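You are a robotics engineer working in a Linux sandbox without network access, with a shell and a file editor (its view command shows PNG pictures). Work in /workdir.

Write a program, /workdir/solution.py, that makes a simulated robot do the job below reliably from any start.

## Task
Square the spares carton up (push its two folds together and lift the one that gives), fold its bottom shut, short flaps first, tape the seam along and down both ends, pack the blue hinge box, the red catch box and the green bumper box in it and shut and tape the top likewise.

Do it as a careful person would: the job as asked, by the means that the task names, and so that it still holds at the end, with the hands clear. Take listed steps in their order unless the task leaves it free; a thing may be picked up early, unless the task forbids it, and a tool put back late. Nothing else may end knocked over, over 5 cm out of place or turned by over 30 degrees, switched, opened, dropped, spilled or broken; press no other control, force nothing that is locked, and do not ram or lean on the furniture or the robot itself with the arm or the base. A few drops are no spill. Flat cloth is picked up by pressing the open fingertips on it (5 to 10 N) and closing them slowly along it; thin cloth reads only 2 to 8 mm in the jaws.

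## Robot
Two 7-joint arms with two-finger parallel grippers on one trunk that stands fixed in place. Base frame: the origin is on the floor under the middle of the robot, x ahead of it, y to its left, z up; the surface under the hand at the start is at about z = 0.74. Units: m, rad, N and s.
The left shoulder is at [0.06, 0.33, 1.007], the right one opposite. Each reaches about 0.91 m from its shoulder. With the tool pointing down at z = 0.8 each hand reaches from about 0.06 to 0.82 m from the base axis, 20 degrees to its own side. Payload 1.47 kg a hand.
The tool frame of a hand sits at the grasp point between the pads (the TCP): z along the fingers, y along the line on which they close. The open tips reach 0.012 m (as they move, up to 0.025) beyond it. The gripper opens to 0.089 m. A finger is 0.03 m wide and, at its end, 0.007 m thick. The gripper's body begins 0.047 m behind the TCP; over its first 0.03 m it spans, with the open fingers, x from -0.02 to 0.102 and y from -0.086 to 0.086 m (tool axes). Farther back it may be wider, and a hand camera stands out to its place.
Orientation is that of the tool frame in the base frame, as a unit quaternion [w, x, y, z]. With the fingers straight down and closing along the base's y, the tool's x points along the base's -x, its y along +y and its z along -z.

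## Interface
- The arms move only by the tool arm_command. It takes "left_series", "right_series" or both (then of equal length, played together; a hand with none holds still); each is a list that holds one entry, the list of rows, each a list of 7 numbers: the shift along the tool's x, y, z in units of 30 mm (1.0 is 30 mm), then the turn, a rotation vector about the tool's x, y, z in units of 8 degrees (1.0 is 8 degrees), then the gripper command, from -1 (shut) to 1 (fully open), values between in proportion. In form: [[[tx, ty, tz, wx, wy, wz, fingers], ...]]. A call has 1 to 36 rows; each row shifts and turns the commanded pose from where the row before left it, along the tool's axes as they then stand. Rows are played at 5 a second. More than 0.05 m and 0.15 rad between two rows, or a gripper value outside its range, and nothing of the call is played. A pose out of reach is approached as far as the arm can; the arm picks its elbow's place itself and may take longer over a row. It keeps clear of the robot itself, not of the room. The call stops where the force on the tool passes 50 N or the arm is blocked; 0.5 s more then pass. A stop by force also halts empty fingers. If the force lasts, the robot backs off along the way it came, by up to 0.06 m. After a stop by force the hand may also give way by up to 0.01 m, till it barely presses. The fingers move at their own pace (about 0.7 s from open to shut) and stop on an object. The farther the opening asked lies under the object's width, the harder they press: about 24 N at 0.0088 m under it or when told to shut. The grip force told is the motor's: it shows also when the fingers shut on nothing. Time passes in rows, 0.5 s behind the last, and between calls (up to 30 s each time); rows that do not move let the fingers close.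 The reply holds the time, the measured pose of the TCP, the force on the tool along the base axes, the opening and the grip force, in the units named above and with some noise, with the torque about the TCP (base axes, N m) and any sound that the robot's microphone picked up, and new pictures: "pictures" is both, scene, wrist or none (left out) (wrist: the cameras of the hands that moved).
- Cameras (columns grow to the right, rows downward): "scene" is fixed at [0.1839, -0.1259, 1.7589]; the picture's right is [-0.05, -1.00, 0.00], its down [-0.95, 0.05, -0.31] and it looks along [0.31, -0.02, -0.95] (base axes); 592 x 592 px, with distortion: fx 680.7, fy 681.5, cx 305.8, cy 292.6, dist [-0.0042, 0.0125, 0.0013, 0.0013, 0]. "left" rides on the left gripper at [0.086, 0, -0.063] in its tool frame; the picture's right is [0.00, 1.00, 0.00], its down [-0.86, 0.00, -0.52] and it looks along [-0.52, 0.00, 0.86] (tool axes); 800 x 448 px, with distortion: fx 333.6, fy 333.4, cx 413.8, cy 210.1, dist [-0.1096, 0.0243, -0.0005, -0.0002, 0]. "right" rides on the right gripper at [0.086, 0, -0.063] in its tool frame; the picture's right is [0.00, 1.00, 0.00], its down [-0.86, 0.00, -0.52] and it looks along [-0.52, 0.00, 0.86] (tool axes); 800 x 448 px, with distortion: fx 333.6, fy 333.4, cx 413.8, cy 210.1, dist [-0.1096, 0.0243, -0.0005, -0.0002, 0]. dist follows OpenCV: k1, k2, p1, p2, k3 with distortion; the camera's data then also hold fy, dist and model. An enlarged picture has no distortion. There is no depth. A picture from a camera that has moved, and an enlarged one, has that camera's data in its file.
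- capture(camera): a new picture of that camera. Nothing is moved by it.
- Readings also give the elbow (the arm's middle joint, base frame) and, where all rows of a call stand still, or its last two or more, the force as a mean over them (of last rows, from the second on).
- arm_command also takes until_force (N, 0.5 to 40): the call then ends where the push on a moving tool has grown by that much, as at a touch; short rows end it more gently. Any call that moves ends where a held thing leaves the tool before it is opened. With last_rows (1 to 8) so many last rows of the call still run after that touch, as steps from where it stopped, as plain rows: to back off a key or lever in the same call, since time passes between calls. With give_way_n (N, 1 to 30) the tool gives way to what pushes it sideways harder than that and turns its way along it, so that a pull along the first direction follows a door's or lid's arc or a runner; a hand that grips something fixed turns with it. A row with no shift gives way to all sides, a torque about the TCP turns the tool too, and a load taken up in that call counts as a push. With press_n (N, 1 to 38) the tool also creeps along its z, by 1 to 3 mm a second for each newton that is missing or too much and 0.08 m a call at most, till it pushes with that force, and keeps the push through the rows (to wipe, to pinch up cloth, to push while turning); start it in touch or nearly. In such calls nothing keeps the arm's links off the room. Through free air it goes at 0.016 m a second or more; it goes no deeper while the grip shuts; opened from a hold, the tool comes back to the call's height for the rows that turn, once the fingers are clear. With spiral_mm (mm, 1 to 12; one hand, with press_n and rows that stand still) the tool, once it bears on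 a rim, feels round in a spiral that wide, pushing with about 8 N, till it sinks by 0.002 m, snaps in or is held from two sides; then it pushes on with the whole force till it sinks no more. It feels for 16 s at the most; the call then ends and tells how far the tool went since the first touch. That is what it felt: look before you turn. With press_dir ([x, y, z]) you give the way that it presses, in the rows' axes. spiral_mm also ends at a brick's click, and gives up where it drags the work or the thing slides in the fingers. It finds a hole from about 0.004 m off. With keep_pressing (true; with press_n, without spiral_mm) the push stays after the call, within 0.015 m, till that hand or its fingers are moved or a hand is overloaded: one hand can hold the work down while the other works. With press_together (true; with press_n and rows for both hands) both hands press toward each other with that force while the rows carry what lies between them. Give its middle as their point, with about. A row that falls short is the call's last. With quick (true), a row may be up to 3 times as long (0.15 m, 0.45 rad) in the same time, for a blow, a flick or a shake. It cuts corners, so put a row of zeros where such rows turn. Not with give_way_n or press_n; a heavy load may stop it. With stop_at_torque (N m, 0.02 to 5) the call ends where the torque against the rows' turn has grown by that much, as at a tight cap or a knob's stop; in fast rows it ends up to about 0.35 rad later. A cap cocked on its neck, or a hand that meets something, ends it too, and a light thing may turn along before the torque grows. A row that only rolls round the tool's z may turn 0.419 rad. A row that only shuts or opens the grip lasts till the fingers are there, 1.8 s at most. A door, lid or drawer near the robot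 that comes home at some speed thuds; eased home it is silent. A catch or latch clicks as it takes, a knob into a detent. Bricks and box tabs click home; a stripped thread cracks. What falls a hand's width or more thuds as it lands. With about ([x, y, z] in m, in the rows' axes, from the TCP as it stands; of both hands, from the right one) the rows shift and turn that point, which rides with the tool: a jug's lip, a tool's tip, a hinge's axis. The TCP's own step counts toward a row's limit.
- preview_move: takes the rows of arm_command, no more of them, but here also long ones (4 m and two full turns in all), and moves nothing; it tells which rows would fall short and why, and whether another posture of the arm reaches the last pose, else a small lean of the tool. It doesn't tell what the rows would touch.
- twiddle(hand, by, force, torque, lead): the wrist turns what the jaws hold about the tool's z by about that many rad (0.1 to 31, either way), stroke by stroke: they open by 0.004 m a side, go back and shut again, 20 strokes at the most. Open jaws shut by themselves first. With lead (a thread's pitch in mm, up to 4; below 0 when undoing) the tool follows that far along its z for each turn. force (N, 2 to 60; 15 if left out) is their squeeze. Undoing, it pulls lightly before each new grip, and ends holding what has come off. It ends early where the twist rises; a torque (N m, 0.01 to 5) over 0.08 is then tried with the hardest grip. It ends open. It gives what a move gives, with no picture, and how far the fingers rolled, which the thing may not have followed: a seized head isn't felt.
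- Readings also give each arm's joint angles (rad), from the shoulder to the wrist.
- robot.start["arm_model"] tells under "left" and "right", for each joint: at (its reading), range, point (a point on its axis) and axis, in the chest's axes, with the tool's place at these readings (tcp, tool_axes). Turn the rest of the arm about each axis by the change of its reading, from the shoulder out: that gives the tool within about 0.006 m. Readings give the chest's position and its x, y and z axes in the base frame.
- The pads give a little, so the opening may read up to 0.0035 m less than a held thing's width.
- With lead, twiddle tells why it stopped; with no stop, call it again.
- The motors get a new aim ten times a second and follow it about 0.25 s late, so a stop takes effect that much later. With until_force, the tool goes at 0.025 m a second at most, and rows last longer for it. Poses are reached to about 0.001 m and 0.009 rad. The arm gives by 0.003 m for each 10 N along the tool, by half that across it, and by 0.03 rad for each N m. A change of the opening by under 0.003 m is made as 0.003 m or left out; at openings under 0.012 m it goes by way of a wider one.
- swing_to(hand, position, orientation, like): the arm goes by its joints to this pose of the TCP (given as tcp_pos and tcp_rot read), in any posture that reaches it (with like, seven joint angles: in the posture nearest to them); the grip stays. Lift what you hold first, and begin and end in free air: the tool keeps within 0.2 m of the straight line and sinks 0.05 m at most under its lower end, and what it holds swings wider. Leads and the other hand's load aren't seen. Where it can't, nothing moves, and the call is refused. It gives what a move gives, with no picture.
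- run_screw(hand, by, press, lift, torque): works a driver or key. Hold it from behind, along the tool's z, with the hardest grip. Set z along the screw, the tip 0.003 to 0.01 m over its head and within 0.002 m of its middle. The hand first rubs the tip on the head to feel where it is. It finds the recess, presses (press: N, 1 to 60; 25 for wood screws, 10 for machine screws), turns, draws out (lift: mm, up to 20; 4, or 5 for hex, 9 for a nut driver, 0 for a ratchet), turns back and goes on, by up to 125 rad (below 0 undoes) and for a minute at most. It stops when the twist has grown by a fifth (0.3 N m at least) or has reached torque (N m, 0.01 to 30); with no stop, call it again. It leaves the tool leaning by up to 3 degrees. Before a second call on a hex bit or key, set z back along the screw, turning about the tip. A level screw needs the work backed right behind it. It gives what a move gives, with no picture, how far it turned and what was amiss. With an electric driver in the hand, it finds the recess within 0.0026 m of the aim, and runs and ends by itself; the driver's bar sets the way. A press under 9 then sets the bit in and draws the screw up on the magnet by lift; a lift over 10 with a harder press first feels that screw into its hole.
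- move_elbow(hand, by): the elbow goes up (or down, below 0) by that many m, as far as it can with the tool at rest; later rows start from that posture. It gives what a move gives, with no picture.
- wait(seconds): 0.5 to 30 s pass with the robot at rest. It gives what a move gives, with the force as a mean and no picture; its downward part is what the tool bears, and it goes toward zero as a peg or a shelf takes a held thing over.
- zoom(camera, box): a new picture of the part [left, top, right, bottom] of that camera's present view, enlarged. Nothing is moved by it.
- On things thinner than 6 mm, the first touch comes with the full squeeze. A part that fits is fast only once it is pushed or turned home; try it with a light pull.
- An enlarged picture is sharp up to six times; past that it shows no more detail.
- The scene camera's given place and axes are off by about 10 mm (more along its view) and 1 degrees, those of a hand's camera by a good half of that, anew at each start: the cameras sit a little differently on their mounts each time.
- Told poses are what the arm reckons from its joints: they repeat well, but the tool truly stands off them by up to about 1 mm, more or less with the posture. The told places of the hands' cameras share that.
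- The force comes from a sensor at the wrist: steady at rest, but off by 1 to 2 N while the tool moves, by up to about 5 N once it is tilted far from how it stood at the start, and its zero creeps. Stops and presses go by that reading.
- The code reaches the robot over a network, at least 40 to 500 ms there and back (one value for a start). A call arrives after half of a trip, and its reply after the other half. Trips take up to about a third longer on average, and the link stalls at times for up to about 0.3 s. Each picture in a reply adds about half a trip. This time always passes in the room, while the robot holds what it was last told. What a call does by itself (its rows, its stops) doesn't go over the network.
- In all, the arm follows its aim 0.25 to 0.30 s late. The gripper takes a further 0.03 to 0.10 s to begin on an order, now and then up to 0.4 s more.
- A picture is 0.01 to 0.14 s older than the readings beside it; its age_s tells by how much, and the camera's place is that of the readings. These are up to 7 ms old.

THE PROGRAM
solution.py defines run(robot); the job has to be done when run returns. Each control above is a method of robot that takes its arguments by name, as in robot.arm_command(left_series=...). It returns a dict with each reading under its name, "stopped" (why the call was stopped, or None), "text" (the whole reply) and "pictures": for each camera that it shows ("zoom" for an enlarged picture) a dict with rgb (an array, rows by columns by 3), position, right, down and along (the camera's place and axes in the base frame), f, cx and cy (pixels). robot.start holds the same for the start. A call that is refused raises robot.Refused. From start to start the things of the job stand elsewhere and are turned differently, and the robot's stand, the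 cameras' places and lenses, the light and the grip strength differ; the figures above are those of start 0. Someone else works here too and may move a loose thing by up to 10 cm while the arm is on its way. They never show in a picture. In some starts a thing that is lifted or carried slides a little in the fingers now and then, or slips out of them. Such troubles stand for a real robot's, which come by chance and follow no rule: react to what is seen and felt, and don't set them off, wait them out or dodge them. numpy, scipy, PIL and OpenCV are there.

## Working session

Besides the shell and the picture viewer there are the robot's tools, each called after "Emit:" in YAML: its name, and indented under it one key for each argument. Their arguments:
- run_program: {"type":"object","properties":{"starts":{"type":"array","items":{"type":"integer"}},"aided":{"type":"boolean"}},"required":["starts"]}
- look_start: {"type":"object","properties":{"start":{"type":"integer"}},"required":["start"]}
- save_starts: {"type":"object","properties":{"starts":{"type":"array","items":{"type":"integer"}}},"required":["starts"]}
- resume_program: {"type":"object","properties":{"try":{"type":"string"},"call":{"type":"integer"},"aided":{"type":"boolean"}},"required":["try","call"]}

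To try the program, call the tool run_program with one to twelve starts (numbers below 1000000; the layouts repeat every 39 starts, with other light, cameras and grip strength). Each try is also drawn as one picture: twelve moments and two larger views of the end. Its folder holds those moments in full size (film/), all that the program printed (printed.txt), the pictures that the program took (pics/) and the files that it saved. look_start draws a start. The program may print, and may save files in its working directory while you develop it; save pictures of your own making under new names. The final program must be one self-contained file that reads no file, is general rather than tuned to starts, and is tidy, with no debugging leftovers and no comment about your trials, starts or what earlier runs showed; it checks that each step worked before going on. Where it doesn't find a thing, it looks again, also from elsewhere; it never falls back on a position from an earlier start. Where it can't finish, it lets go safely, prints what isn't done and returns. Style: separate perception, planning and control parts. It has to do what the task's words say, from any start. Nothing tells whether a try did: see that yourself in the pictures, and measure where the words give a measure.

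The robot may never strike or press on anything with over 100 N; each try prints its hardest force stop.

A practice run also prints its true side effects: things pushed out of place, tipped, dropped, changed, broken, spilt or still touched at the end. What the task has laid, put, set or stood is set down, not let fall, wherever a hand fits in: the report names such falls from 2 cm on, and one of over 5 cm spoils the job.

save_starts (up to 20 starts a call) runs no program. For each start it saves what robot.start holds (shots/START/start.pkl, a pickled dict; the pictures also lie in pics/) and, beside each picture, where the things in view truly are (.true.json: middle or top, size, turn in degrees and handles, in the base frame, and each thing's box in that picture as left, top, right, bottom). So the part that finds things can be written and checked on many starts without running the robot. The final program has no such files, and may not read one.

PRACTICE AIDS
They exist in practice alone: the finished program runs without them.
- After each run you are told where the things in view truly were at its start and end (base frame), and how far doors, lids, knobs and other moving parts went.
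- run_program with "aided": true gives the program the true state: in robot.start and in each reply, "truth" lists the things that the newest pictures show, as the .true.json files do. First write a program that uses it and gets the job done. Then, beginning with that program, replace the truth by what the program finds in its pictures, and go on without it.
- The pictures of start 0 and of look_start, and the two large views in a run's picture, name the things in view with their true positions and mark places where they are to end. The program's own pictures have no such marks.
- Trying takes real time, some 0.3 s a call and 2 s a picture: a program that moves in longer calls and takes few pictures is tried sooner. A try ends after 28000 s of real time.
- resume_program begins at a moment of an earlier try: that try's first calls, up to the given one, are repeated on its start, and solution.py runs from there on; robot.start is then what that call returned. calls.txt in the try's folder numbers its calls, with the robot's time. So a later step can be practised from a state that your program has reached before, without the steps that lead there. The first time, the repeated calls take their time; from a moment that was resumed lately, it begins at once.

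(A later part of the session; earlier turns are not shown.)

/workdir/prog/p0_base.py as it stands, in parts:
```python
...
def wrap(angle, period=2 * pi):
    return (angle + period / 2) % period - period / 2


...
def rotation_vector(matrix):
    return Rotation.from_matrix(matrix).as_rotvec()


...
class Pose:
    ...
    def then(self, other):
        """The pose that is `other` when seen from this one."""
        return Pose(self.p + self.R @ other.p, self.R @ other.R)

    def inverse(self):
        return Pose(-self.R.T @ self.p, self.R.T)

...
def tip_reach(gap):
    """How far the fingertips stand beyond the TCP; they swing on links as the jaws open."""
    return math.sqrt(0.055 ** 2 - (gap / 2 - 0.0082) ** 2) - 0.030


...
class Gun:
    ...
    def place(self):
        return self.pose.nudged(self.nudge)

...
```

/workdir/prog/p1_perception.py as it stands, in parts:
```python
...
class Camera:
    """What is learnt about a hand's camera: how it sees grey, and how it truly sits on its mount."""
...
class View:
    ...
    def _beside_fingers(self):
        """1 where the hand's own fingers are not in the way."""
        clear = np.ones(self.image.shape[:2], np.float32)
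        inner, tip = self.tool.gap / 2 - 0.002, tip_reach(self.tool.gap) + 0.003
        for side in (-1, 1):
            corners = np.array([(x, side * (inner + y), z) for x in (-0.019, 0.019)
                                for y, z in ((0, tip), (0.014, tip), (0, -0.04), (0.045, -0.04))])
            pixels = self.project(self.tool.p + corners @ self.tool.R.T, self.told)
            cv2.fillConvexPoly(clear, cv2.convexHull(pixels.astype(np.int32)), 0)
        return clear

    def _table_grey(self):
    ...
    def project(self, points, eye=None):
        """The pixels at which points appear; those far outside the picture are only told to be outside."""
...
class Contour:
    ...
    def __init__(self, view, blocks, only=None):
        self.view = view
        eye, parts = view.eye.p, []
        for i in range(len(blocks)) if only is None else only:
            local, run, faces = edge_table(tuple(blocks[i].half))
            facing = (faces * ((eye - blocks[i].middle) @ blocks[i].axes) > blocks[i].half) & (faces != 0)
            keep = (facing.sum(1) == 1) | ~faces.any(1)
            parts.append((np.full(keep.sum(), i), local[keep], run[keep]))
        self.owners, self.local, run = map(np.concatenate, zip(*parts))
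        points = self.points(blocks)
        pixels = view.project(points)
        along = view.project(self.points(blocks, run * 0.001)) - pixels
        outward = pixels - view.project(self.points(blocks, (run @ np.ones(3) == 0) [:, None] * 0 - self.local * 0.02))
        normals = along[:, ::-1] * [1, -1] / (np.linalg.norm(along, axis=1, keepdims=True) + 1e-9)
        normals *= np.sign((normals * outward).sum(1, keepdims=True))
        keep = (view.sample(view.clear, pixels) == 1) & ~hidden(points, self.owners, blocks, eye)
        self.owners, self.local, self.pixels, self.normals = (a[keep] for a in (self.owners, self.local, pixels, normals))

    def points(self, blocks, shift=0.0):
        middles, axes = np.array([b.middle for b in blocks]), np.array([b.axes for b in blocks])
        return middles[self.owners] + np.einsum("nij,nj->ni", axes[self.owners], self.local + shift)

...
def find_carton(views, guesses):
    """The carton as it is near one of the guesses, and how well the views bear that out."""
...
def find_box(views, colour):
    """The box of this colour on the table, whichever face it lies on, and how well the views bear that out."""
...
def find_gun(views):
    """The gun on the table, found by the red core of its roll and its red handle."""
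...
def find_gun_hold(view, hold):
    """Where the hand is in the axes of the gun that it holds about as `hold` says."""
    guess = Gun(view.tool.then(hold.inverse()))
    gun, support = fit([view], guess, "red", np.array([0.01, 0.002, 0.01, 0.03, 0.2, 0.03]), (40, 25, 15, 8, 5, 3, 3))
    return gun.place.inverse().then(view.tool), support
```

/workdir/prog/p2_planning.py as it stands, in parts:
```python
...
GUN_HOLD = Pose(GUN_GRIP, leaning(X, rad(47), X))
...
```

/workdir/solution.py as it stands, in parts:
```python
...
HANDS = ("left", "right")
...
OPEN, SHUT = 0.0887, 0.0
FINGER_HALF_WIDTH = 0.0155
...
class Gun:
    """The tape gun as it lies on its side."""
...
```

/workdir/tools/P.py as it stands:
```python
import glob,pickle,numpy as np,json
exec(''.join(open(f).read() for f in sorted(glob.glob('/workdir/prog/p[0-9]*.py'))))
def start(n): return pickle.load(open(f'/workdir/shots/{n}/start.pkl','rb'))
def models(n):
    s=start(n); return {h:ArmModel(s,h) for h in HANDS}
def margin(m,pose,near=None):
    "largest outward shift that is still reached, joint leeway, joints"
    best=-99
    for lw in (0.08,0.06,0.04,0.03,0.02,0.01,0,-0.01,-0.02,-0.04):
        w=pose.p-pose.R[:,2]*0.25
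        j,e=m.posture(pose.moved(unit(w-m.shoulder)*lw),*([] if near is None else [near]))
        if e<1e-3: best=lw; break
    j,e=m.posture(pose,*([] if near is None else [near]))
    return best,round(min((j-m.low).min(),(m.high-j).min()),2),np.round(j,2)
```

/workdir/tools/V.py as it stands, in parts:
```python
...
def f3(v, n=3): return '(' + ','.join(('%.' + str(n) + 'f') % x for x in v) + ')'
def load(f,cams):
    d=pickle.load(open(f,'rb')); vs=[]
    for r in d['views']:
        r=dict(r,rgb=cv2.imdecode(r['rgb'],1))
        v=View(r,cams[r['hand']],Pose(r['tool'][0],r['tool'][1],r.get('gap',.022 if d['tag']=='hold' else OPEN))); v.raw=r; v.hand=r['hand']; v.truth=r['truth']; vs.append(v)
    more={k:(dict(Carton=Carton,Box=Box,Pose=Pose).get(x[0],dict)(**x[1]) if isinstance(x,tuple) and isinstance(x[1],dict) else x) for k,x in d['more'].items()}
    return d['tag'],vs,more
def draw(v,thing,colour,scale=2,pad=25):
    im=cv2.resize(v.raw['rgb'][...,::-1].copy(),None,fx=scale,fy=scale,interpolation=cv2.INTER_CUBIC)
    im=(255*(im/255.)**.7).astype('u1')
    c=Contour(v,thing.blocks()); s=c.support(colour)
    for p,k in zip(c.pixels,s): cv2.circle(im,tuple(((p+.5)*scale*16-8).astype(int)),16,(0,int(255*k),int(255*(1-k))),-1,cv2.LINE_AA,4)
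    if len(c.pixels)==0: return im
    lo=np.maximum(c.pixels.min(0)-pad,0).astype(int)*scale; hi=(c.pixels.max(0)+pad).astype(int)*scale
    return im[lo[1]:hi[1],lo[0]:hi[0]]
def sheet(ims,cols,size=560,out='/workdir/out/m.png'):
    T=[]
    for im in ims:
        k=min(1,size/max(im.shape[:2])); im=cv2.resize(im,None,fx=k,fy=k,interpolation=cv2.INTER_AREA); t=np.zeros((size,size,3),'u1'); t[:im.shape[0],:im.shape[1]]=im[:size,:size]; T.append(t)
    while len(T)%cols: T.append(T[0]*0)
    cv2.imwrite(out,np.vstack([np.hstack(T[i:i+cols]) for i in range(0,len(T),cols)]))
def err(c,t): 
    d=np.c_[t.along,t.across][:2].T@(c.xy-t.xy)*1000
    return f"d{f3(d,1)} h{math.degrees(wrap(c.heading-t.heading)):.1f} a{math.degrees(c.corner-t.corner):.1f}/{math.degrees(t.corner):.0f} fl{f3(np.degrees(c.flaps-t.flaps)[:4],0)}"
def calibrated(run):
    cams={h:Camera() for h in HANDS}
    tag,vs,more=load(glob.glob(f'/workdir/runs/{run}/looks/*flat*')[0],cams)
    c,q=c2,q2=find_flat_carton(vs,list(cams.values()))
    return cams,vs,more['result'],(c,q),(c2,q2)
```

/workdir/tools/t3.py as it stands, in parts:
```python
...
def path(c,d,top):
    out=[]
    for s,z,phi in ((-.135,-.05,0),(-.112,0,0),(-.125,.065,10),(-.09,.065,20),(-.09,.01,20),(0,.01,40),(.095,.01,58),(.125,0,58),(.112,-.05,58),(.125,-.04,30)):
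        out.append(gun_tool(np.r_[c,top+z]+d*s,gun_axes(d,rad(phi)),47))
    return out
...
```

```bash
cd /workdir; cat prog/p4_job.py
```

```text
# ======================================================================================
# The job
# ======================================================================================

class Job:
    def __init__(self, robot):
        self.arms = Arms(robot)
        self.eyes = Eyes(self.arms)
        self.carton = self.gun = None
        self.boxes = {}

    def steps(self):
        return [("finding the things", self.survey),
                ("squaring the carton", self.square_carton),
                ("standing it bottom up", self.stand_bottom_up),
                ("folding the bottom's short flaps", self.fold_short_flaps),
                ("folding the bottom's long flaps", self.fold_long_flaps),
                ("taping the bottom", self.tape),
                ("turning the carton over", self.turn_over),
                ("packing the boxes", self.pack),
                ("folding the top's short flaps", self.fold_short_flaps),
                ("folding the top's long flaps", self.fold_long_flaps),
                ("taping the top", self.tape)]

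    # ---- looking

    @property
    def safe_height(self):
        """A height at which the hands pass over the carton."""
        if not self.carton or self.carton.corner < rad(15):
            return 0.88
        return {LYING: 0.97, BOTTOM_UP: 1.05, UPRIGHT: 0.99}[self.carton.stance]

    def look(self, poses, height=None):
        self.arms.go_over(poses, self.safe_height if height is None else height)
        return self.eyes.take(*poses)

    def survey(self):
        for hand, pose in overviews(0.62).items():
            self.arms.swing(hand, pose)
        views = self.eyes.take(*HANDS)
        views += self.look(looks_at(on_table([0.50, -0.13])))
        views += self.look(looks_at(on_table([0.54, -0.13]), rad(35), 0.23, 0.26))
        self.carton = self.eyes.flat_carton(views)
        self.boxes = {colour: self.eyes.box(views, colour) for colour in BOX_SIZES}
        self.gun = self.eyes.gun(views)

    def see_carton(self, hands=HANDS, **expected):
        guess = replace(self.carton, **expected)
        self.carton = guess
        poses = looks_at(guess.middle)
        self.carton = self.eyes.carton(self.look({hand: poses[hand] for hand in hands}), guess)

    # ---- the boxes

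    def others(self, colour):
        return [box for box in self.boxes.values() if box.colour != colour]

    def see_box(self, colour, hand, pose):
        """Looks at a box from `pose`, and tells whether it lies about where it was thought to."""
        last = self.boxes[colour]
        box = self.eyes.box(self.look({hand: pose.opened(OPEN)}, 0.0), colour)
        self.boxes[colour] = replace(box, heading=last.heading + wrap(box.heading - last.heading, pi))
        return norm(box.xy - last.xy) < 0.02 and abs(self.boxes[colour].heading - last.heading) < rad(20)

    def holds(self, hand, width):
        return abs(self.arms.gap(hand) - width) < 0.006

    def pick_box(self, colour, grasp):
        """Takes the box and lifts it. Tells whether that worked."""
        arms, hand = self.arms, grasp.hand
        hover = grasp.pose(self.boxes[colour]).moved(Z * HOVER).opened(OPEN)
        arms.go_over({hand: hover}, self.safe_height)
        arms.move({hand: hover})
        if not self.see_box(colour, hand, hover):
            return False
        box = self.boxes[colour]
        pose = grasp.pose(box)
        arms.move({hand: pose.moved(Z * 0.035)})
        if not arms.touch(hand, pose, force=5.0):
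            arms.set_gap(hand, SHUT)
            if self.holds(hand, grasp.width(box)):
                arms.move({hand: arms.aim[hand].moved(Z * 0.05)}, speed=0.1)
                if self.holds(hand, grasp.width(box)):
                    return True
        arms.set_gap(hand, pose.gap)
        arms.move({hand: hover})
        return False

    def set_down(self, hand, pose, gap):
        """Lowers what the hand holds from just above `pose` until it stands, and opens the jaws to `gap`."""
        self.arms.touch(hand, pose.moved(-Z * 0.008).opened(None), force=2.5, speed=0.015)
        self.arms.set_gap(hand, gap)

    def park_box(self, colour):
        """Moves a box to a free place beside the work, or toward it. Tells whether there was a way to try."""
        arms, box, others = self.arms, self.boxes[colour], self.others(colour)
        grasp = moving_grasp(box, others, arms.models)
        place = grasp and parking(box, grasp, others, self.carton, arms.models)
        if not place:
            return False
        if self.pick_box(colour, grasp):
            hand, pose = grasp.hand, grasp.pose(place)
            arms.go_over({hand: pose.opened(None)}, pose.p[2] + 0.06 if self.carton.corner < rad(15) else self.safe_height)
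            arms.move({hand: pose.moved(Z * 0.008).opened(None)})
            self.set_down(hand, pose, pose.gap)
            arms.move({hand: pose.moved(Z * HOVER)})
            self.boxes[colour] = place
            self.see_box(colour, hand, arms.aim[hand])
        return True

    def pull_box(self, colour):
        arms = self.arms
        hand = min(HANDS, key=lambda hand: norm(arms.models[hand].shoulder[:2] - self.boxes[colour].xy))
        hover = pull_path(self.boxes[colour], hand, arms.models)[0].moved(Z * 0.08).backed(0.05)
        arms.go_over({hand: hover}, self.safe_height)
        arms.move({hand: hover})
        self.see_box(colour, hand, hover)
        start, end = pull_path(self.boxes[colour], hand, arms.models)
        arms.move({hand: [start.moved(Z * 0.03), start.moved(Z * 0.003)]})
        arms.push({hand: [(-Z, 6.0)]}, most=0.02)
        arms.move({hand: end.at_height(arms.aim[hand].p[2])}, speed=0.06)
        arms.move({hand: end.moved(Z * 0.08).backed(0.05)})
        self.see_box(colour, hand, arms.aim[hand])

    def make_room(self, far_ones=False):
        """Parks the boxes that are in the way; if asked, also those that the left hand could not pack from there."""
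        for _ in range(10):
            due = [box.colour for box in sorted(self.boxes.values(), key=lambda box: box.xy[0])
                   if in_the_way(box, self.carton)
                   or far_ones and not packing_grasp(box, self.others(box.colour), self.arms.models)]
            if not due:
                return
            if not any(self.park_box(colour) for colour in due):
                self.pull_box(due[0])
        raise Failure("the boxes cannot be got out of the way")

    # ---- squaring

    def square_carton(self):
        for _ in range(8):
            carton, goal = self.carton, FOR_SQUARING
            if carton.corner > rad(76):
                return
            if carton.corner > rad(15):
                self.bend_past_square()
            elif norm(carton.middle - goal.middle) > 0.025 or abs(wrap(carton.heading - goal.heading)) > rad(8):
                self.make_room()
                self.slide_flat_carton(goal)
            else:
                self.make_room(far_ones=True)
                self.lift_fold()
        raise Failure("the carton does not come square")

    def slide_flat_carton(self, goal):
        arms, paths = self.arms, drag_path(self.carton, goal)
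        starts = {hand: path[0] for hand, path in paths.items()}
        arms.go_over(starts, 0.88)
        arms.move(shifted(starts, Z * 0.008))
        arms.push({hand: [(-Z, 9.0)] for hand in HANDS}, most=0.03)
        arms.move({hand: [pose.at_height(arms.aim[hand].p[2]) for pose in path] for hand, path in paths.items()},
                  speed=0.08)
        self.see_carton(xy=goal.xy, heading=goal.heading)

    def lift_fold(self):
        arms, carton = self.arms, self.carton
        leans = {"left": rad(8), "right": rad(17)}
        starts = {hand: at_fold(carton, hand, leans[hand], 0.012) for hand in HANDS}
        arms.go_over(starts, 0.86)
        arms.move(shifted(starts, Z * 0.004))
        free = {hand: arms.force(hand) for hand in HANDS}
        arms.push({hand: [(-Z, 3.0)] for hand in HANDS}, most=0.015)
        resting = dict(arms.aim)
        arms.push({hand: [(-SIDE[hand] * carton.along, 32.0), (-Z, 3.0)] for hand in HANDS}, most=0.06, free=free)
        squeeze = sum((resting[hand].p - arms.aim[hand].p) @ carton.along * SIDE[hand] - 0.012 for hand in HANDS) / 2
        touching = {hand: arms.aim[hand].moved(SIDE[hand] * carton.along * squeeze) for hand in HANDS}
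        for corners in ((4,), (7,), (10,), (15,), (25,), (40,), (50, 60, 68)):
            arms.move(lift_path(carton, touching, squeeze, np.radians(corners)), speed=0.04)
        arms.move(lift_path(carton, touching, 0.0, np.radians([55, 40, 30])), speed=0.08)
        arms.move({hand: arms.aim[hand].moved(SIDE[hand] * carton.along * 0.02) for hand in HANDS})
        self.see_carton(corner=rad(38))

    def bend_past_square(self):
        arms, carton = self.arms, self.carton

        def poses(corner):
            return {"left": backstop(carton, corner), "right": straddle(carton, corner, -0.005)}

        apart = {hand: pose.moved(SIDE[hand] * carton.along * 0.008) for hand, pose in poses(carton.corner).items()}
        arms.go_over(apart, self.safe_height)
        arms.move(apart, speed=0.1)
        if not arms.push({hand: [(-SIDE[hand] * carton.along, 3.0)] for hand in HANDS}, most=0.025):
            raise Failure("the hands do not find the folds")
        seated = {hand: arms.aim[hand].p - pose.p for hand, pose in poses(carton.corner).items()}
        carton = replace(carton, xy=carton.xy + (seated["left"] + seated["right"])[:2] / 2)
        for corners in np.split(np.linspace(carton.corner + rad(5), rad(108), 12), 4):
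            arms.move(together([poses(corner) for corner in corners]), speed=0.05)
        arms.move({"right": straddle(carton, rad(108), 0.003)}, speed=0.03)
        back = arms.aim["left"]
        arms.move({"left": [back.moved(-carton.along * 0.05 + Z * 0.025), back.moved(-carton.along * 0.11 + Z * 0.07)]})
        for corners in ((116, 124), (130, 135)):
            arms.move({"right": [straddle(carton, rad(a), 0.003) for a in corners]}, speed=0.04)
        arms.wait(3)
        arms.move({"right": [straddle(carton, rad(a), 0.0) for a in (125, 115, 105, 95)]
                   + [straddle(carton, rad(a), -0.006).moved(carton.along * 0.005) for a in (85, 72)]}, speed=0.06)
        self.see_carton(corner=rad(80))

    # ---- turning

    def carry(self, goal, *rolls):
        """Clamps the carton by its ends and sets it down as `goal`, the hands rolling from one angle to the other."""
        arms, carton, rolls = self.arms, self.carton, np.radians(rolls)
        apart = clamp(carton.middle, carton.heading, rolls[0], 0.03)
        arms.go_over(apart, self.safe_height)
        arms.move(apart)
        arms.move(clamp(carton.middle, carton.heading, rolls[0], 0.004), speed=0.06)
        if not arms.push({hand: [(-SIDE[hand] * carton.along, 11.0)] for hand in HANDS}, most=0.025):
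            raise Failure("the hands do not find the carton's ends")
        spread = (arms.aim["right"].p - clamp(carton.middle, carton.heading, rolls[0])["right"].p) @ carton.along
        arms.move(carry_path(carton, goal, rolls, spread), speed=0.1)
        arms.attempt(clamp(goal.middle - Z * 0.008, goal.heading, rolls[1], spread), speed=0.015, hold=0, until_force=2.5)
        arms.move({hand: arms.aim[hand].moved(SIDE[hand] * goal.along * 0.035) for hand in HANDS}, speed=0.05)
        self.carton = goal

    def stand_bottom_up(self):
        self.carry(FOR_TAPING, -68, 22)
        self.see_carton()

    def turn_over(self):
        shut, spread = np.full(4, pi / 2), np.zeros(4)
        self.carry(FOR_TURNING, 20, -70)
        self.see_carton(flaps=np.r_[spread, shut])
        self.carry(replace(FOR_TURNING, stance=UPRIGHT), 45, -45)
        self.see_carton(flaps=np.r_[spread, shut])
        self.carry(replace(FOR_TAPING, stance=UPRIGHT), 15, 15)
        self.see_carton(flaps=np.r_[spread, shut])

    # ---- folding

    def fold_short_flaps(self):
        arms, carton = self.arms, self.carton
        most = rad(149)
        arms.go_over(on_short_flaps(carton, rad(-25)), self.safe_height)
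        arms.move(on_short_flaps(carton, rad(-25)))
        arms.move(together([on_short_flaps(carton, a) for a in np.linspace(rad(-15), most, 14)]), speed=0.05)
        arms.wait(15)
        arms.move(together([on_short_flaps(carton, a) for a in np.linspace(most, rad(65), 6)]), speed=0.08)
        self.see_carton(flaps=np.r_[carton.flaps[0], rad(85), carton.flaps[2], rad(85), carton.flaps[4:]])

    def fold_long_flaps(self):
        arms, carton = self.arms, self.carton
        first = min(carton.flaps[0], carton.flaps[2], 0.0) - rad(22)
        behind = {hand: pose.backed(0.06) for hand, pose in on_long_flaps(carton, first).items()}
        arms.go_over(behind, self.safe_height)
        arms.move(together([behind, on_long_flaps(carton, first)]))
        free = self.free = {hand: arms.force(hand) for hand in HANDS}

        def arc(start, end, radius=0.05):
            angles = np.linspace(start, end, 2 + int(abs(end - start) / rad(12)))
            return together([on_long_flaps(carton, angle, radius) for angle in angles])

        if arms.attempt(arc(first, rad(60)), speed=0.025, hold=0, until_force=13.0):
            raise Failure("the long flaps jam")
        arms.move(arc(rad(60), rad(93)), speed=0.04)
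        arms.push({"right": [(-Z, 12.0)]}, most=0.02, free=free)
        arms.move({"left": arc(rad(90), rad(35))["left"] + arc(rad(25), rad(90), 0.026)["left"]}, speed=0.06)
        arms.push({"left": [(-Z, 16.0)]}, most=0.03, free=free)
        arms.move({"right": arc(rad(90), rad(40))["right"]}, speed=0.08)
        arms.push({"left": [(-Z, 20.0), (carton.across, 0.0)]}, most=0.02, free=free)
        self.see_carton(("right",), flaps=np.r_[np.radians([90, 90, 55, 90]), carton.flaps[4:]])

    # ---- taping

    def pick_gun(self):
        arms = self.arms
        hover = gun_grasp(self.gun).moved(Z * 0.12).backed(0.03).opened(OPEN)
        arms.go_over({"right": hover}, self.safe_height)
        arms.move({"right": hover})
        self.gun = self.eyes.gun(self.eyes.take("right"))
        pose = gun_grasp(self.gun).opened(0.05)
        arms.move({"right": pose.moved(Z * 0.05)})
        arms.touch("right", pose, force=5.0)
        arms.set_gap("right", SHUT)
        arms.move({"right": arms.aim["right"].moved(Z * 0.10)}, speed=0.08)

    def put_gun_back(self, hold):
        arms = self.arms
        pose = gun_grasp(self.gun, hold)
        arms.travel({"right": pose.moved(Z * 0.10)})
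        arms.move({"right": pose.moved(Z * 0.012)}, speed=0.08)
        self.set_down("right", pose, 0.05)
        arms.move({"right": arms.aim["right"].moved(Z * 0.10)})

    def tape(self):
        arms = self.arms
        self.pick_gun()
        carry = carrying_pose(self.carton)
        arms.travel({"right": carry})
        hold = self.eyes.gun_hold(self.eyes.take("right")[0])
        arms.push({"left": [(-Z, 20.0), (self.carton.across, 0.0)]}, most=0.03, free=self.free)
        self.lay_tape(hold)
        arms.travel({"right": carry})
        self.put_gun_back(self.eyes.gun_hold(self.eyes.take("right")[0]))
        arms.move({"left": arms.aim["left"].moved(Z * 0.04)}, speed=0.05)
        self.see_carton(flaps=np.r_[np.full(4, pi / 2), self.carton.flaps[4:]])

    def lay_tape(self, hold):
        arms, carton = self.arms, self.carton
        end = LENGTH / 2 + CARD + ROLLER_RADIUS

        def at(along, up, tilt):
            return taping_pose(carton, hold, along, up, rad(tilt))

        def go(*poses, speed=0.05):
            arms.move({"right": list(poses)}, speed=speed, spin=0.4)

        def press(way, force):
            before = arms.aim["right"].p
            if not arms.push({"right": [(way, force)]}, most=0.03, give=0.0009):
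                raise Failure("the roller does not find the carton")
            return (arms.aim["right"].p - before) @ way

        go(at(-end - 0.015, 0.07, 20), speed=0.15)
        go(at(-end - 0.015, 0.0, 8), at(-end - 0.012, -0.03, 2), at(-end - 0.005, -0.044, 0), speed=0.1)
        wall = -end - 0.005 + press(carton.along, 5.0)
        go(at(wall, -0.005, 6), speed=0.03)
        go(at(-end - 0.006, 0.0, 8), at(-end - 0.006, 0.065, 20), at(-0.092, 0.065, 20), speed=0.08)
        free = arms.force("right")
        go(at(-0.092, 0.014, 20), speed=0.04)
        arms.push({"right": [(-Z, 10.0)]}, most=0.03, give=0.0008, free={"right": free})
        top = 0.014 + arms.aim["right"].p[2] - at(-0.092, 0.014, 20).p[2]
        for along, tilt in ((-0.05, 27), (0.0, 38), (0.05, 50), (0.094, 58)):
            go(at(along, top, tilt), speed=0.04)
        go(at(0.105, 0.018, 58), at(end + 0.01, 0.012, 58), at(end + 0.012, -0.008, 58))
        wall = end + 0.012 - press(-carton.along, 6.0)
        go(at(wall, -0.043, 58), speed=0.03)
        go(at(end + 0.01, -0.042, 58), at(end + 0.02, -0.04, 30))
        press(-carton.along, 4.0)
        go(at(end + 0.045, -0.02, 30), at(end + 0.045, 0.05, 20), speed=0.08)

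    # ---- packing

    def splay_long_flaps(self):
        arms, carton = self.arms, self.carton
        poses_at = partial(inside_long_flaps, carton)
        arms.go_over(poses_at(rad(20)), self.safe_height)
        arms.move(poses_at(rad(20)), speed=0.08)
        arms.move(sweep(poses_at, rad(20), rad(-30)), speed=0.05)
        arms.move(sweep(poses_at, rad(-30), rad(-92)), speed=0.05)
        arms.wait(5)
        arms.move(sweep(poses_at, rad(-92), rad(-20)), speed=0.08)
        self.see_carton(flaps=np.r_[np.radians([-40, 0, -40, 0]), self.carton.flaps[4:]])

    def pack_box(self, colour):
        arms, box = self.arms, self.boxes[colour]
        grasp = packing_grasp(box, self.others(colour), arms.models)
        self.pick_box(colour, grasp)
        pose = packing_pose(self.carton, grasp, box)
        above = pose.moved(Z * 0.19 + self.carton.along * 0.03 * np.sign(PACKING[colour][1]))
        arms.go_over({"left": above}, self.safe_height)
        arms.move({"left": above})
        for dz in (0.12, 0.08, 0.04, 0.02, 0.008):
            arms.move({"left": pose.moved((above.p - pose.p) * dz / 0.19)}, speed=0.06)
        self.set_down("left", pose, box.size[1] + 0.006)
        arms.move({"left": [arms.aim["left"].backed(0.03), above]}, speed=0.06)
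        del self.boxes[colour]
        self.see_carton()

    def spread_boxes(self):
        arms, pose = self.arms, spreading_pose(self.carton)
        arms.go_over({"left": pose}, self.safe_height)
        arms.move({"left": pose.moved(Z * 0.035)}, speed=0.1)
        arms.touch("left", pose)
        snap(self)
        arms.move({"left": [pose.opened(gap) for gap in (0.03, 0.045, 0.058, 0.068)]})
        arms.set_gap("left", 0.055)
        self.see_carton()

    def pack(self):
        self.splay_long_flaps()
        self.pack_box("blue")
        self.pack_box("red")
        self.spread_boxes()
        self.pack_box("green")

    def let_go(self):
        pass


def run(robot):
    job = Job(robot)
    steps = job.steps()
    for i, (name, step) in enumerate(steps):
        try:
            step()
        except (Failure, robot.Refused) as failure:
            job.let_go()
            print(f"Stopped while {name}: {failure}. Not done: {', '.join(name for name, _ in steps[i:])}.")
            return
```

```bash
cd /workdir; mkdir -p out; cat > /tmp/a.py <<'E'
exec(open('/workdir/tools/V.py').read())
cams={h:Camera() for h in HANDS}
tag,vs,more=load(glob.glob('/workdir/runs/050_start4/looks/*flat*')[0],cams)
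ims=[]
for v in vs[2:4]:
    im=v.raw['rgb'][...,::-1].copy(); im=(255*(im/255.)**.6).astype('u1')
    e=cv2.Canny((v.clear*255).astype('u1'),50,100)>0; im[e]=(0,0,255); ims.append(im)
f=sorted(glob.glob('/workdir/runs/052_start3/looks/*hold*'))
tag,vs,more=load(f[0],cams)
for v in vs:
    im=v.raw['rgb'][...,::-1].copy(); im=(255*(im/255.)**.6).astype('u1')
    e=cv2.Canny((v.clear*255).astype('u1'),50,100)>0; im[e]=(0,0,255); ims.append(im)
ims.append(ims[0]*0)
cv2.imwrite('/workdir/out/m.png',np.vstack([np.hstack(ims[:2]),np.hstack(ims[2:4])]))
E
python3 /tmp/a.py; ls runs/052_start3/looks
```

```text
0012_box_1.pkl
0012_box_2.pkl
0012_box_3.pkl
0012_flat_0.pkl
0012_gun_4.pkl
0016_box_5.pkl
0028_box_6.pkl
0032_box_7.pkl
0044_box_8.pkl
0056_carton_9.pkl
0104_carton_10.pkl
0123_carton_11.pkl
0136_carton_12.pkl
0145_carton_13.pkl
0161_carton_14.pkl
0164_gun_15.pkl
0170_hold_16.pkl
0203_hold_17.pkl
0213_carton_18.pkl
0225_carton_19.pkl
0238_carton_20.pkl
0251_carton_21.pkl
0261_carton_22.pkl
0265_box_23.pkl
0283_carton_24.pkl
0287_box_25.pkl
0305_carton_26.pkl
0315_carton_27.pkl
0319_box_28.pkl
0338_carton_29.pkl
0347_carton_30.pkl
0363_carton_31.pkl
0366_gun_32.pkl
0372_hold_33.pkl
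0408_hold_34.pkl
0418_carton_35.pkl
```

View /workdir/out/m.png

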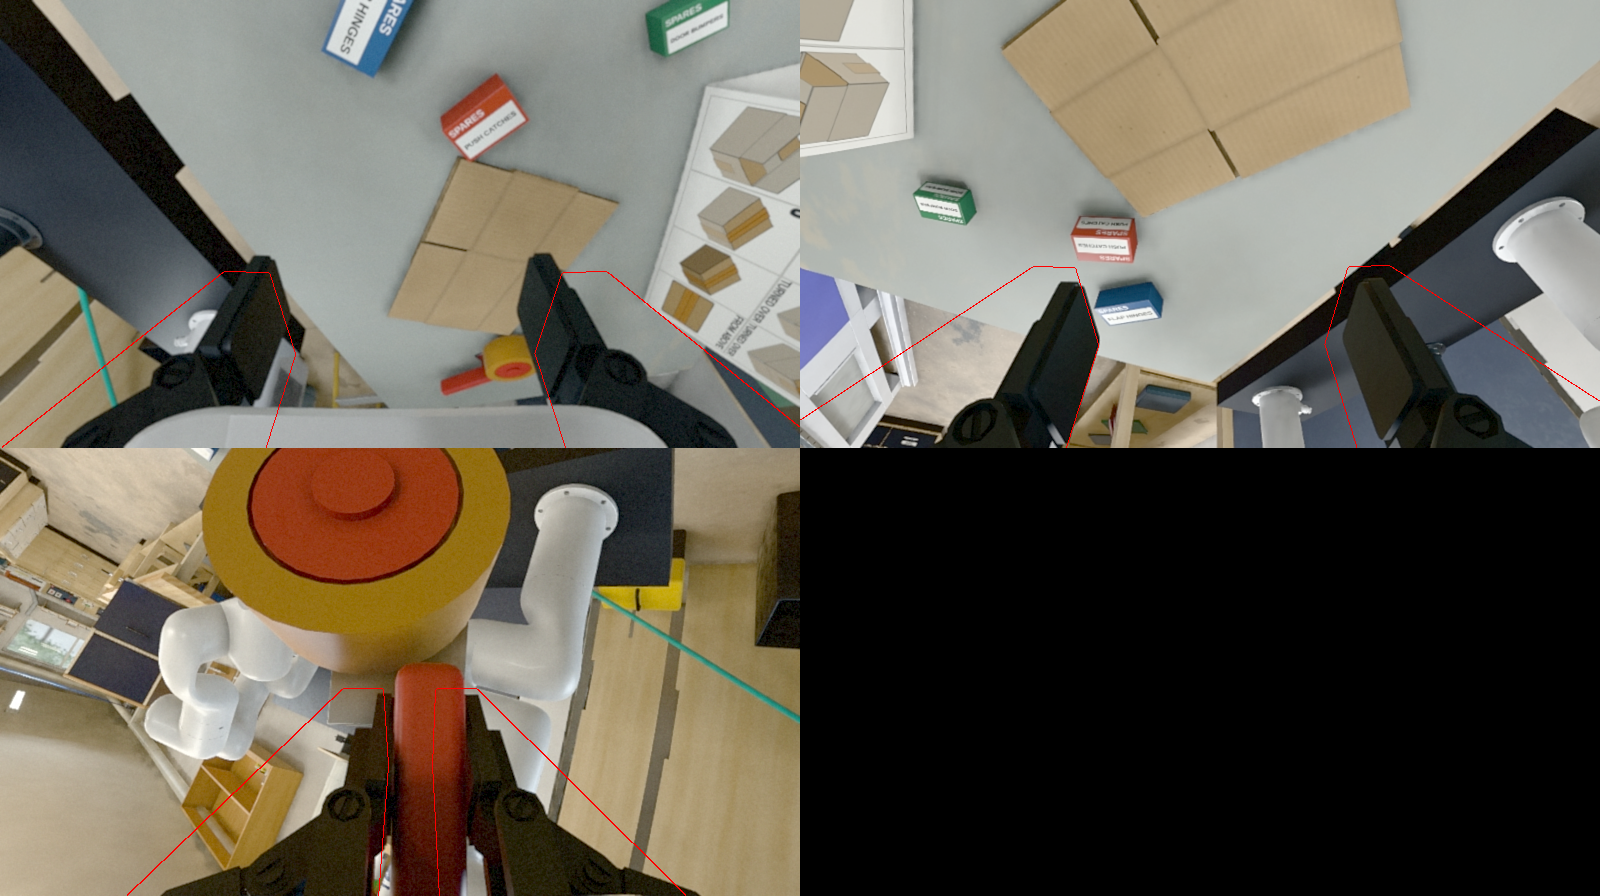

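```bash
cd /workdir; python3 - <<'E'
import re
f='prog/p1_perception.py'; s=open(f).read()
s=s.replace('''        inner, tip = self.tool.gap / 2 - 0.002, tip_reach(self.tool.gap) + 0.003
        for side in (-1, 1):
            corners = np.array([(x, side * (inner + y), z) for x in (-0.019, 0.019)
                                for y, z in ((0, tip), (0.014, tip), (0, -0.04), (0.045, -0.04))])
            pixels = self.project(self.tool.p + corners @ self.tool.R.T, self.told)
            cv2.fillConvexPoly(clear, cv2.convexHull(pixels.astype(np.int32)), 0)
        return clear
''','''        inner, tip = self.tool.gap / 2, tip_reach(self.tool.gap)
        for side in (-1, 1):
            corners = np.array([(x * FINGER_HALF_WIDTH, side * (inner + y), z) for x in (-1, 1)
                                for y, z in ((0, tip), (0.008, tip), (0, -0.04), (0.03, -0.04))])
            pixels = self.project(self.tool.p + corners @ self.tool.R.T)
            cv2.fillConvexPoly(clear, cv2.convexHull(pixels.astype(np.int32)), 0)
        clear[-25:] = 0
        size = 25 if self.camera.mount.any() else 65
        return cv2.erode(clear, cv2.getStructuringElement(cv2.MORPH_ELLIPSE, (size, size)))
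''')
s=s.replace('''        outward = pixels - view.project(self.points(blocks, (run @ np.ones(3) == 0) [:, None] * 0 - self.local * 0.02))
''','''        outward = view.project(self.points(blocks, self.local * 0.02)) - pixels
''')
open(f,'w').write(s)
E
cat > /tmp/a.py <<'E'
exec(open('/workdir/tools/V.py').read())
ims=[]
for run in ('039_start1','052_start2','052_start3','050_start4'):
    cams,vs,t,(c,q),_=calibrated(run)
    print(run,err(c,t),round(q,2),[f3(np.r_[k.mount[:3]*1000,np.degrees(k.mount[3:])],1) for k in cams.values()])
    for v in vs[2:4]:
        im=cv2.resize(v.raw['rgb'][...,::-1].copy(),None,fx=2,fy=2); im=(255*(im/255.)**.5).astype('u1')
        for side in (-1,1):
            P=np.array([(x*FINGER_HALF_WIDTH,side*(OPEN/2+y),tip_reach(OPEN)) for x,y in ((-1,0),(1,0),(1,.0075))])
            for eye,col in ((v.told,(0,0,255)),(v.eye,(0,255,0))):
                px=v.project(v.tool.p+P@v.tool.R.T,eye); cv2.polylines(im,[((px+.5)*2).astype(np.int32)],False,col,1)
        ims.append(np.hstack([im[460:820,420:700],im[460:820,960:1240]]))
cv2.imwrite('/workdir/out/m.png',np.vstack([np.hstack(ims[i:i+2]) for i in range(0,8,2)]))
E
python3 /tmp/a.py
```

```text
039_start1 d(0.6,0.9) h-0.2 a0.0/2 fl(-0,0,0,-0) 0.88 ['(0.1,-0.9,-10.5,0.2,0.3,0.1)', '(0.2,1.1,-0.1,-0.2,-0.3,0.4)']
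052_start2 d(-0.9,0.5) h0.0 a0.0/2 fl(-0,0,0,0) 0.85 ['(-4.2,-7.2,-3.8,0.4,-0.6,-0.2)', '(1.7,0.6,-4.4,-0.3,0.5,0.3)']
052_start3 d(0.7,-1.5) h-0.3 a-0.0/2 fl(-0,-0,0,-0) 0.89 ['(-0.2,-4.2,-2.6,0.2,0.5,-0.0)', '(-4.7,4.0,-5.4,0.3,0.4,-0.9)']
050_start4 d(0.0,0.7) h0.7 a-0.0/2 fl(0,0,0,0) 0.86 ['(2.8,4.7,-13.0,-0.7,0.7,0.2)', '(-1.3,1.0,-2.8,0.3,-0.2,0.3)']
```

View /workdir/out/m.png

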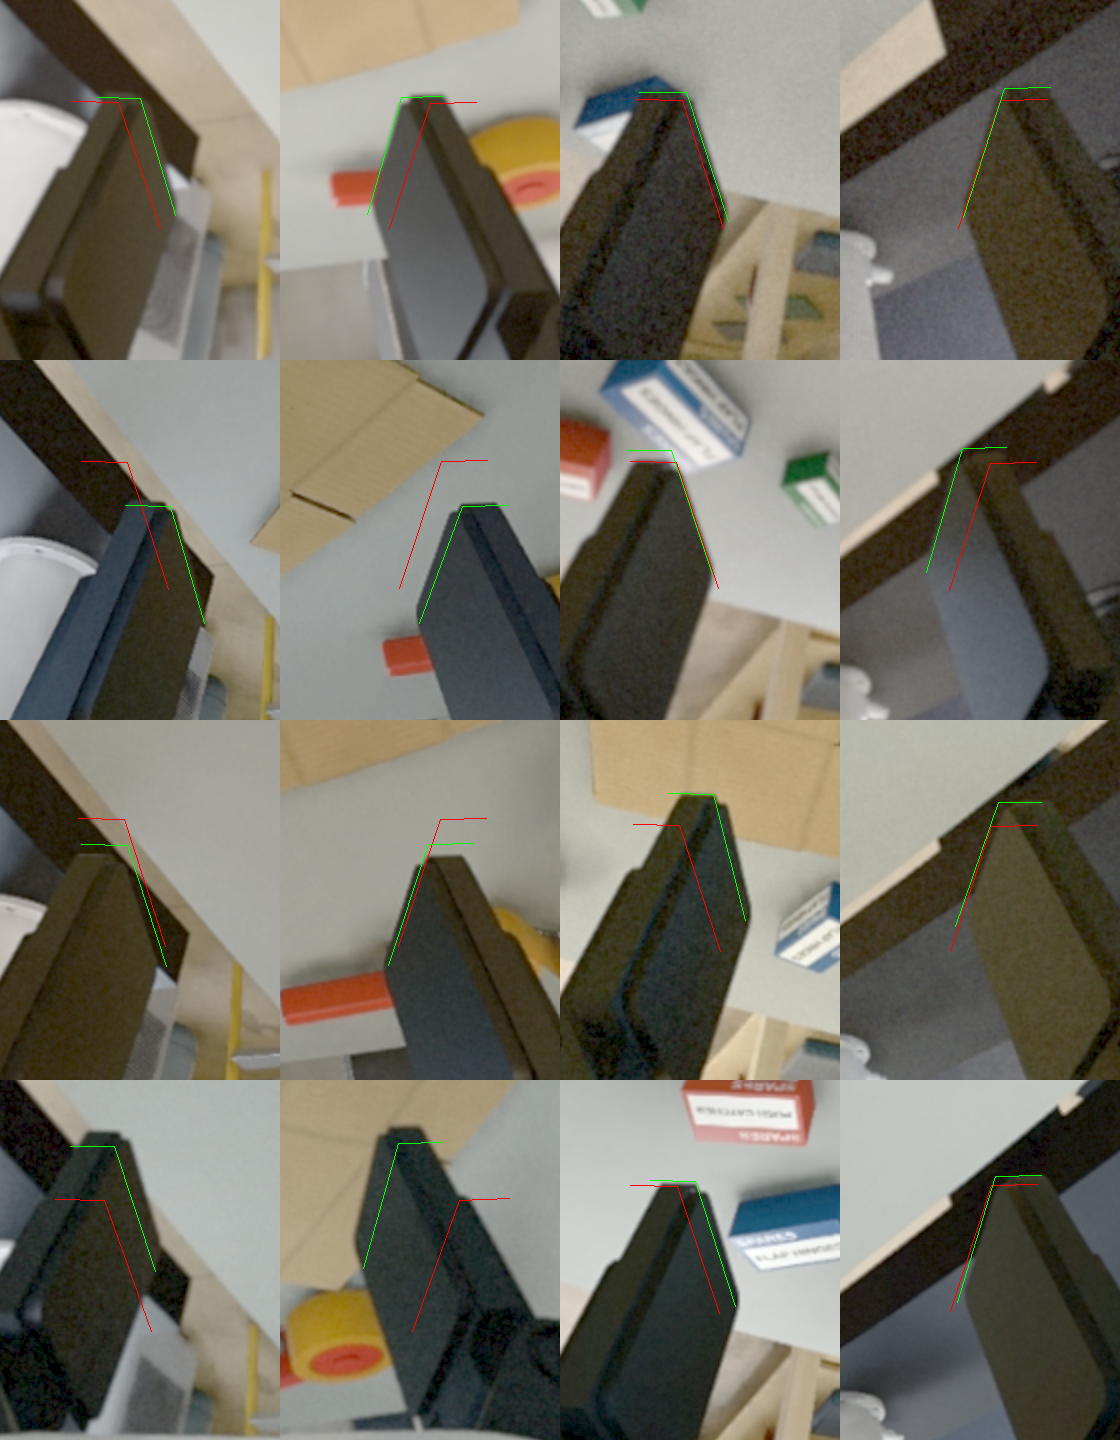

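```bash
cd /workdir; cat > tools/ev.py <<'E'
# ev.py run kinds [calibration run]
exec(open('/workdir/tools/V.py').read())
run=sys.argv[1]; kinds=sys.argv[2].split(','); cams,*_=calibrated(sys.argv[3] if len(sys.argv)>3 else run)
ims=[]
for f in sorted(glob.glob(f'/workdir/runs/{run}/looks/*.pkl'),key=lambda f:int(f.split('_')[-1][:-4])):
    if not any('_'+k+'_' in f for k in kinds): continue
    tag,vs,more=load(f,cams); t0=time.time(); t=more['result']; n=os.path.basename(f)[:4]
    if tag=='carton':
        g=more['guess']; c,q=find_carton(vs,[g]); print(n,c.stance,err(c,t),'true',f3(np.degrees(t.flaps[:4]),0),'q%.2f'%q,'guess',err(g,t).split(' a')[0],'%.1fs'%(time.time()-t0)); ims+=[draw(v,c,'card') for v in vs]
    if tag=='box':
        b,q=find_box(vs,more['colour'])
        print(n,more['colour'],t and b and (f3((b.xy-t.xy)*1000,1),round(math.degrees(wrap(b.heading-t.heading,pi)),1),b.size),'q%.2f'%q,'%.1fs'%(time.time()-t0)); 
        if b: ims+=[draw(v,b,more['colour']) for v in vs]
    if tag=='gun':
        g,q=find_gun(vs)
        print(n,g and (f3((g.place.p[:2]-t['xy'])*1000,1),round(math.degrees(wrap(math.atan2(g.place.R[1,0],g.place.R[0,0])-t['heading'])),1)),'q%.2f'%q,'%.1fs'%(time.time()-t0))
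        if g: ims+=[draw(v,g,'red') for v in vs]
    if tag=='hold':
        h,q=find_gun_hold(vs[0],GUN_HOLD); d=t.inverse().then(h)
        print(n,f3(h.p*1000,1),f3(t.p*1000,1),f3(np.degrees(rotation_vector(d.R)),1),'beta %.1f'%math.degrees(math.atan2(h.R[0,2],-h.R[2,2])),'q%.2f'%q); ims+=[draw(vs[0],Gun(vs[0].tool.then(h.inverse())),'red')]
pickle.dump(ims,open('/workdir/out/ims.pkl','wb'))
if ims: sheet(ims[:24],6 if len(ims)>12 else 4,330 if len(ims)>12 else 450)
E
python3 tools/ev.py 052_start3 carton
```

```text
0056 lying d(0.4,-1.6) h0.3 a0.0/2 fl(0,0,-1,-1) true (0,0,0,0) q0.88 guess d(-9.3,-7.7) h-2.0 0.4s
0104 lying d(0.2,-1.9) h0.1 a-0.0/25 fl(-1,0,-1,-1) true (0,0,0,0) q0.84 guess d(-2.2,0.1) h0.0 0.4s
0123 lying d(1.2,-1.4) h-0.3 a-0.1/87 fl(0,0,0,0) true (0,0,0,0) q0.91 guess d(-0.9,-0.4) h0.0 0.4s
0136 bottom up d(0.8,-0.4) h0.2 a0.1/89 fl(-1,2,1,-2) true (0,0,0,0) q0.82 guess d(2.5,-0.0) h-0.6 1.6s
0145 bottom up d(0.9,-0.2) h0.6 a-0.1/89 fl(-0,1,1,-0) true (0,89,0,88) q0.85 guess d(0.6,0.1) h0.4 1.5s
0161 bottom up d(1.6,-0.4) h0.3 a0.3/88 fl(-7,-8,1,-7) true (90,90,53,90) q0.78 guess d(-1.0,-3.7) h-0.0 0.7s
0213 bottom up d(1.1,-0.5) h0.4 a0.0/87 fl(-6,2,2,2) true (90,90,90,90) q0.70 guess d(-1.5,1.6) h-0.2 1.5s
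0225 lying d(0.3,-1.3) h0.2 a-0.3/87 fl(-1,-0,0,0) true (1,-0,1,0) q0.86 guess d(5.2,-0.2) h-0.4 0.3s
0238 upright d(0.0,-1.1) h0.5 a-0.2/93 fl(1,-1,0,-1) true (1,-0,1,0) q0.83 guess d(0.4,-0.4) h2.0 1.5s
0251 upright d(1.7,0.3) h0.2 a-0.6/93 fl(-2,2,1,-1) true (1,-0,1,0) q0.79 guess d(3.4,-0.3) h1.7 1.5s
0261 upright d(0.6,-0.6) h-0.1 a0.0/92 fl(1,2,0,0) true (-51,-0,-50,0) q0.82 guess d(0.5,-9.3) h0.4 1.7s
0283 upright d(0.8,-0.4) h0.1 a0.3/93 fl(1,2,0,1) true (-51,-0,-50,0) q0.82 guess d(-3.3,0.3) h0.4 1.5s
0305 upright d(0.7,-0.5) h0.1 a0.1/93 fl(1,2,0,0) true (-51,-0,-50,0) q0.81 guess d(0.0,0.0) h0.0 1.5s
0315 upright d(0.6,-0.3) h0.1 a-0.0/93 fl(0,1,0,1) true (-51,-0,-50,0) q0.83 guess d(0.0,0.0) h0.0 1.5s
0338 upright d(0.5,-0.4) h0.1 a0.1/93 fl(1,2,0,0) true (-51,-0,-50,0) q0.83 guess d(0.0,0.0) h0.0 1.6s
0347 upright d(1.3,-0.7) h-0.1 a0.3/92 fl(0,-0,1,0) true (-51,84,-50,85) q0.84 guess d(-0.1,-0.1) h-0.0 1.6s
0363 upright d(1.7,-0.6) h-0.0 a-0.7/91 fl(-7,-7,-2,-8) true (89,90,53,90) q0.75 guess d(-1.9,-6.5) h-1.4 0.8s
0418 upright d(1.4,0.6) h0.4 a0.3/91 fl(-1,-1,-0,2) true (90,90,90,90) q0.67 guess d(-0.6,0.1) h0.0 1.6s
```

```bash
cd /workdir; python3 tools/ev.py 052_start2 carton; python3 tools/ev.py 050_start4 carton; for r in 052_start2 050_start4 052_start3; do python3 tools/ev.py $r box,gun,hold; done
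```

```text
0073 lying d(-0.0,2.0) h0.1 a-0.1/2 fl(-1,0,1,1) true (0,0,0,0) q0.84 guess d(3.1,2.8) h0.0 0.3s
0101 lying d(-0.1,-0.7) h0.1 a0.1/25 fl(1,1,-1,-2) true (0,0,0,0) q0.84 guess d(-3.1,-0.4) h0.0 0.4s
0128 lying d(1.2,-1.2) h-0.3 a-0.0/88 fl(-0,-1,-0,-1) true (0,0,0,0) q0.80 guess d(0.0,0.0) h0.0 0.4s
0056 lying d(2.0,-1.3) h-0.0 a-1.1/2 fl(-2,0,1,1) true (0,0,0,0) q0.81 guess d(0.3,-4.7) h-2.0 0.4s
0101 lying d(1.3,-0.3) h-0.0 a-0.6/25 fl(-1,0,1,-1) true (0,0,0,0) q0.76 guess d(-2.2,0.1) h0.0 0.4s
0129 lying d(62.0,14.1) h0.3 a36.2/42 fl(-0,0,-0,0) true (0,0,0,0) q0.28 guess d(160.9,-0.2) h0.0 0.4s
0012 blue ('(0.2,-2.4)', -0.2, (0.095, 0.052, 0.036)) q0.59 0.2s
0012 red ('(-0.8,-6.9)', -5.4, (0.075, 0.048, 0.038)) q0.33 0.2s
0012 green ('(5.1,-3.6)', 87.3, (0.04, 0.028, 0.06)) q0.34 0.3s
0012 ('(-61.1,642.8)', -153.8) q0.54 0.2s
0016 green ('(-0.2,-0.7)', -1.1, (0.06, 0.04, 0.028)) q0.74 0.2s
0028 green ('(-0.3,-1.0)', 1.5, (0.06, 0.04, 0.028)) q0.68 0.2s
0032 blue ('(-1.1,-0.2)', -1.3, (0.095, 0.052, 0.036)) q0.68 0.2s
0044 blue ('(0.4,-0.3)', 1.3, (0.095, 0.052, 0.036)) q0.60 0.2s
0048 red ('(-0.8,-0.3)', -1.0, (0.075, 0.048, 0.038)) q0.72 0.2s
0060 red ('(-0.1,-1.3)', 0.8, (0.075, 0.048, 0.038)) q0.66 0.2s
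0012 blue ('(-2.7,-21.2)', -51.8, (0.095, 0.052, 0.036)) q0.16 0.2s
0012 red ('(1.4,-3.5)', -0.1, (0.075, 0.048, 0.038)) q0.71 0.2s
0012 green ('(-6.0,-1.6)', -3.0, (0.06, 0.04, 0.028)) q0.51 0.2s
0012 ('(4.0,5.6)', -1.1) q0.88 0.2s
0016 blue ('(2.6,2.4)', 2.7, (0.095, 0.052, 0.036)) q0.36 0.2s
0028 blue ('(3.7,-0.3)', 2.0, (0.095, 0.052, 0.036)) q0.39 0.1s
0032 red ('(-0.4,-1.6)', 0.0, (0.075, 0.048, 0.038)) q0.37 0.1s
0044 red ('(-1.3,-0.3)', 9.1, (0.075, 0.048, 0.038)) q0.31 0.1s
0060 green ('(0.7,-1.4)', 3.1, (0.06, 0.04, 0.028)) q0.54 0.1s
0072 green ('(2.1,-1.8)', -0.4, (0.06, 0.04, 0.028)) q0.65 0.1s
0012 blue ('(-4.1,-39.9)', 20.5, (0.095, 0.052, 0.036)) q0.11 0.2s
0012 red ('(-2.4,-8.1)', -18.6, (0.075, 0.048, 0.038)) q0.33 0.2s
0012 green ('(5.4,-10.1)', -86.2, (0.06, 0.04, 0.028)) q0.35 0.1s
0012 ('(-2.1,13.4)', -16.4) q0.65 0.2s
0016 blue ('(-0.7,1.2)', -1.3, (0.095, 0.052, 0.036)) q0.67 0.1s
0028 blue ('(-2.5,0.2)', 0.7, (0.095, 0.052, 0.036)) q0.76 0.1s
0032 green ('(-2.3,1.1)', 0.0, (0.06, 0.04, 0.028)) q0.75 0.1s
0044 green ('(-1.7,0.0)', -0.4, (0.06, 0.04, 0.028)) q0.80 0.1s
0164 ('(1.4,-1.7)', -0.0) q0.89 0.1s
0170 (-58.7,-15.7,3.8) (-58.2,-16.6,2.6) (0.6,0.5,-0.7) beta 48.1 q0.88
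0203 (-58.5,-15.8,3.8) (-57.9,-16.5,3.4) (0.5,0.3,-0.8) beta 48.6 q0.89
0265 blue ('(-2.5,0.2)', 0.7, (0.095, 0.052, 0.036)) q0.75 0.1s
0287 red ('(-2.0,-0.3)', -0.2, (0.075, 0.048, 0.038)) q0.83 0.1s
0319 green ('(-1.1,1.1)', -1.0, (0.06, 0.04, 0.028)) q0.68 0.1s
0366 ('(2.4,-2.4)', 1.2) q0.72 0.1s
0372 (-58.8,-15.8,3.9) (-57.8,-17.4,3.4) (0.7,0.1,-0.6) beta 47.9 q0.89
0408 (-60.0,-15.9,4.2) (-58.5,-17.3,3.6) (0.7,0.5,-0.6) beta 48.6 q0.90
```

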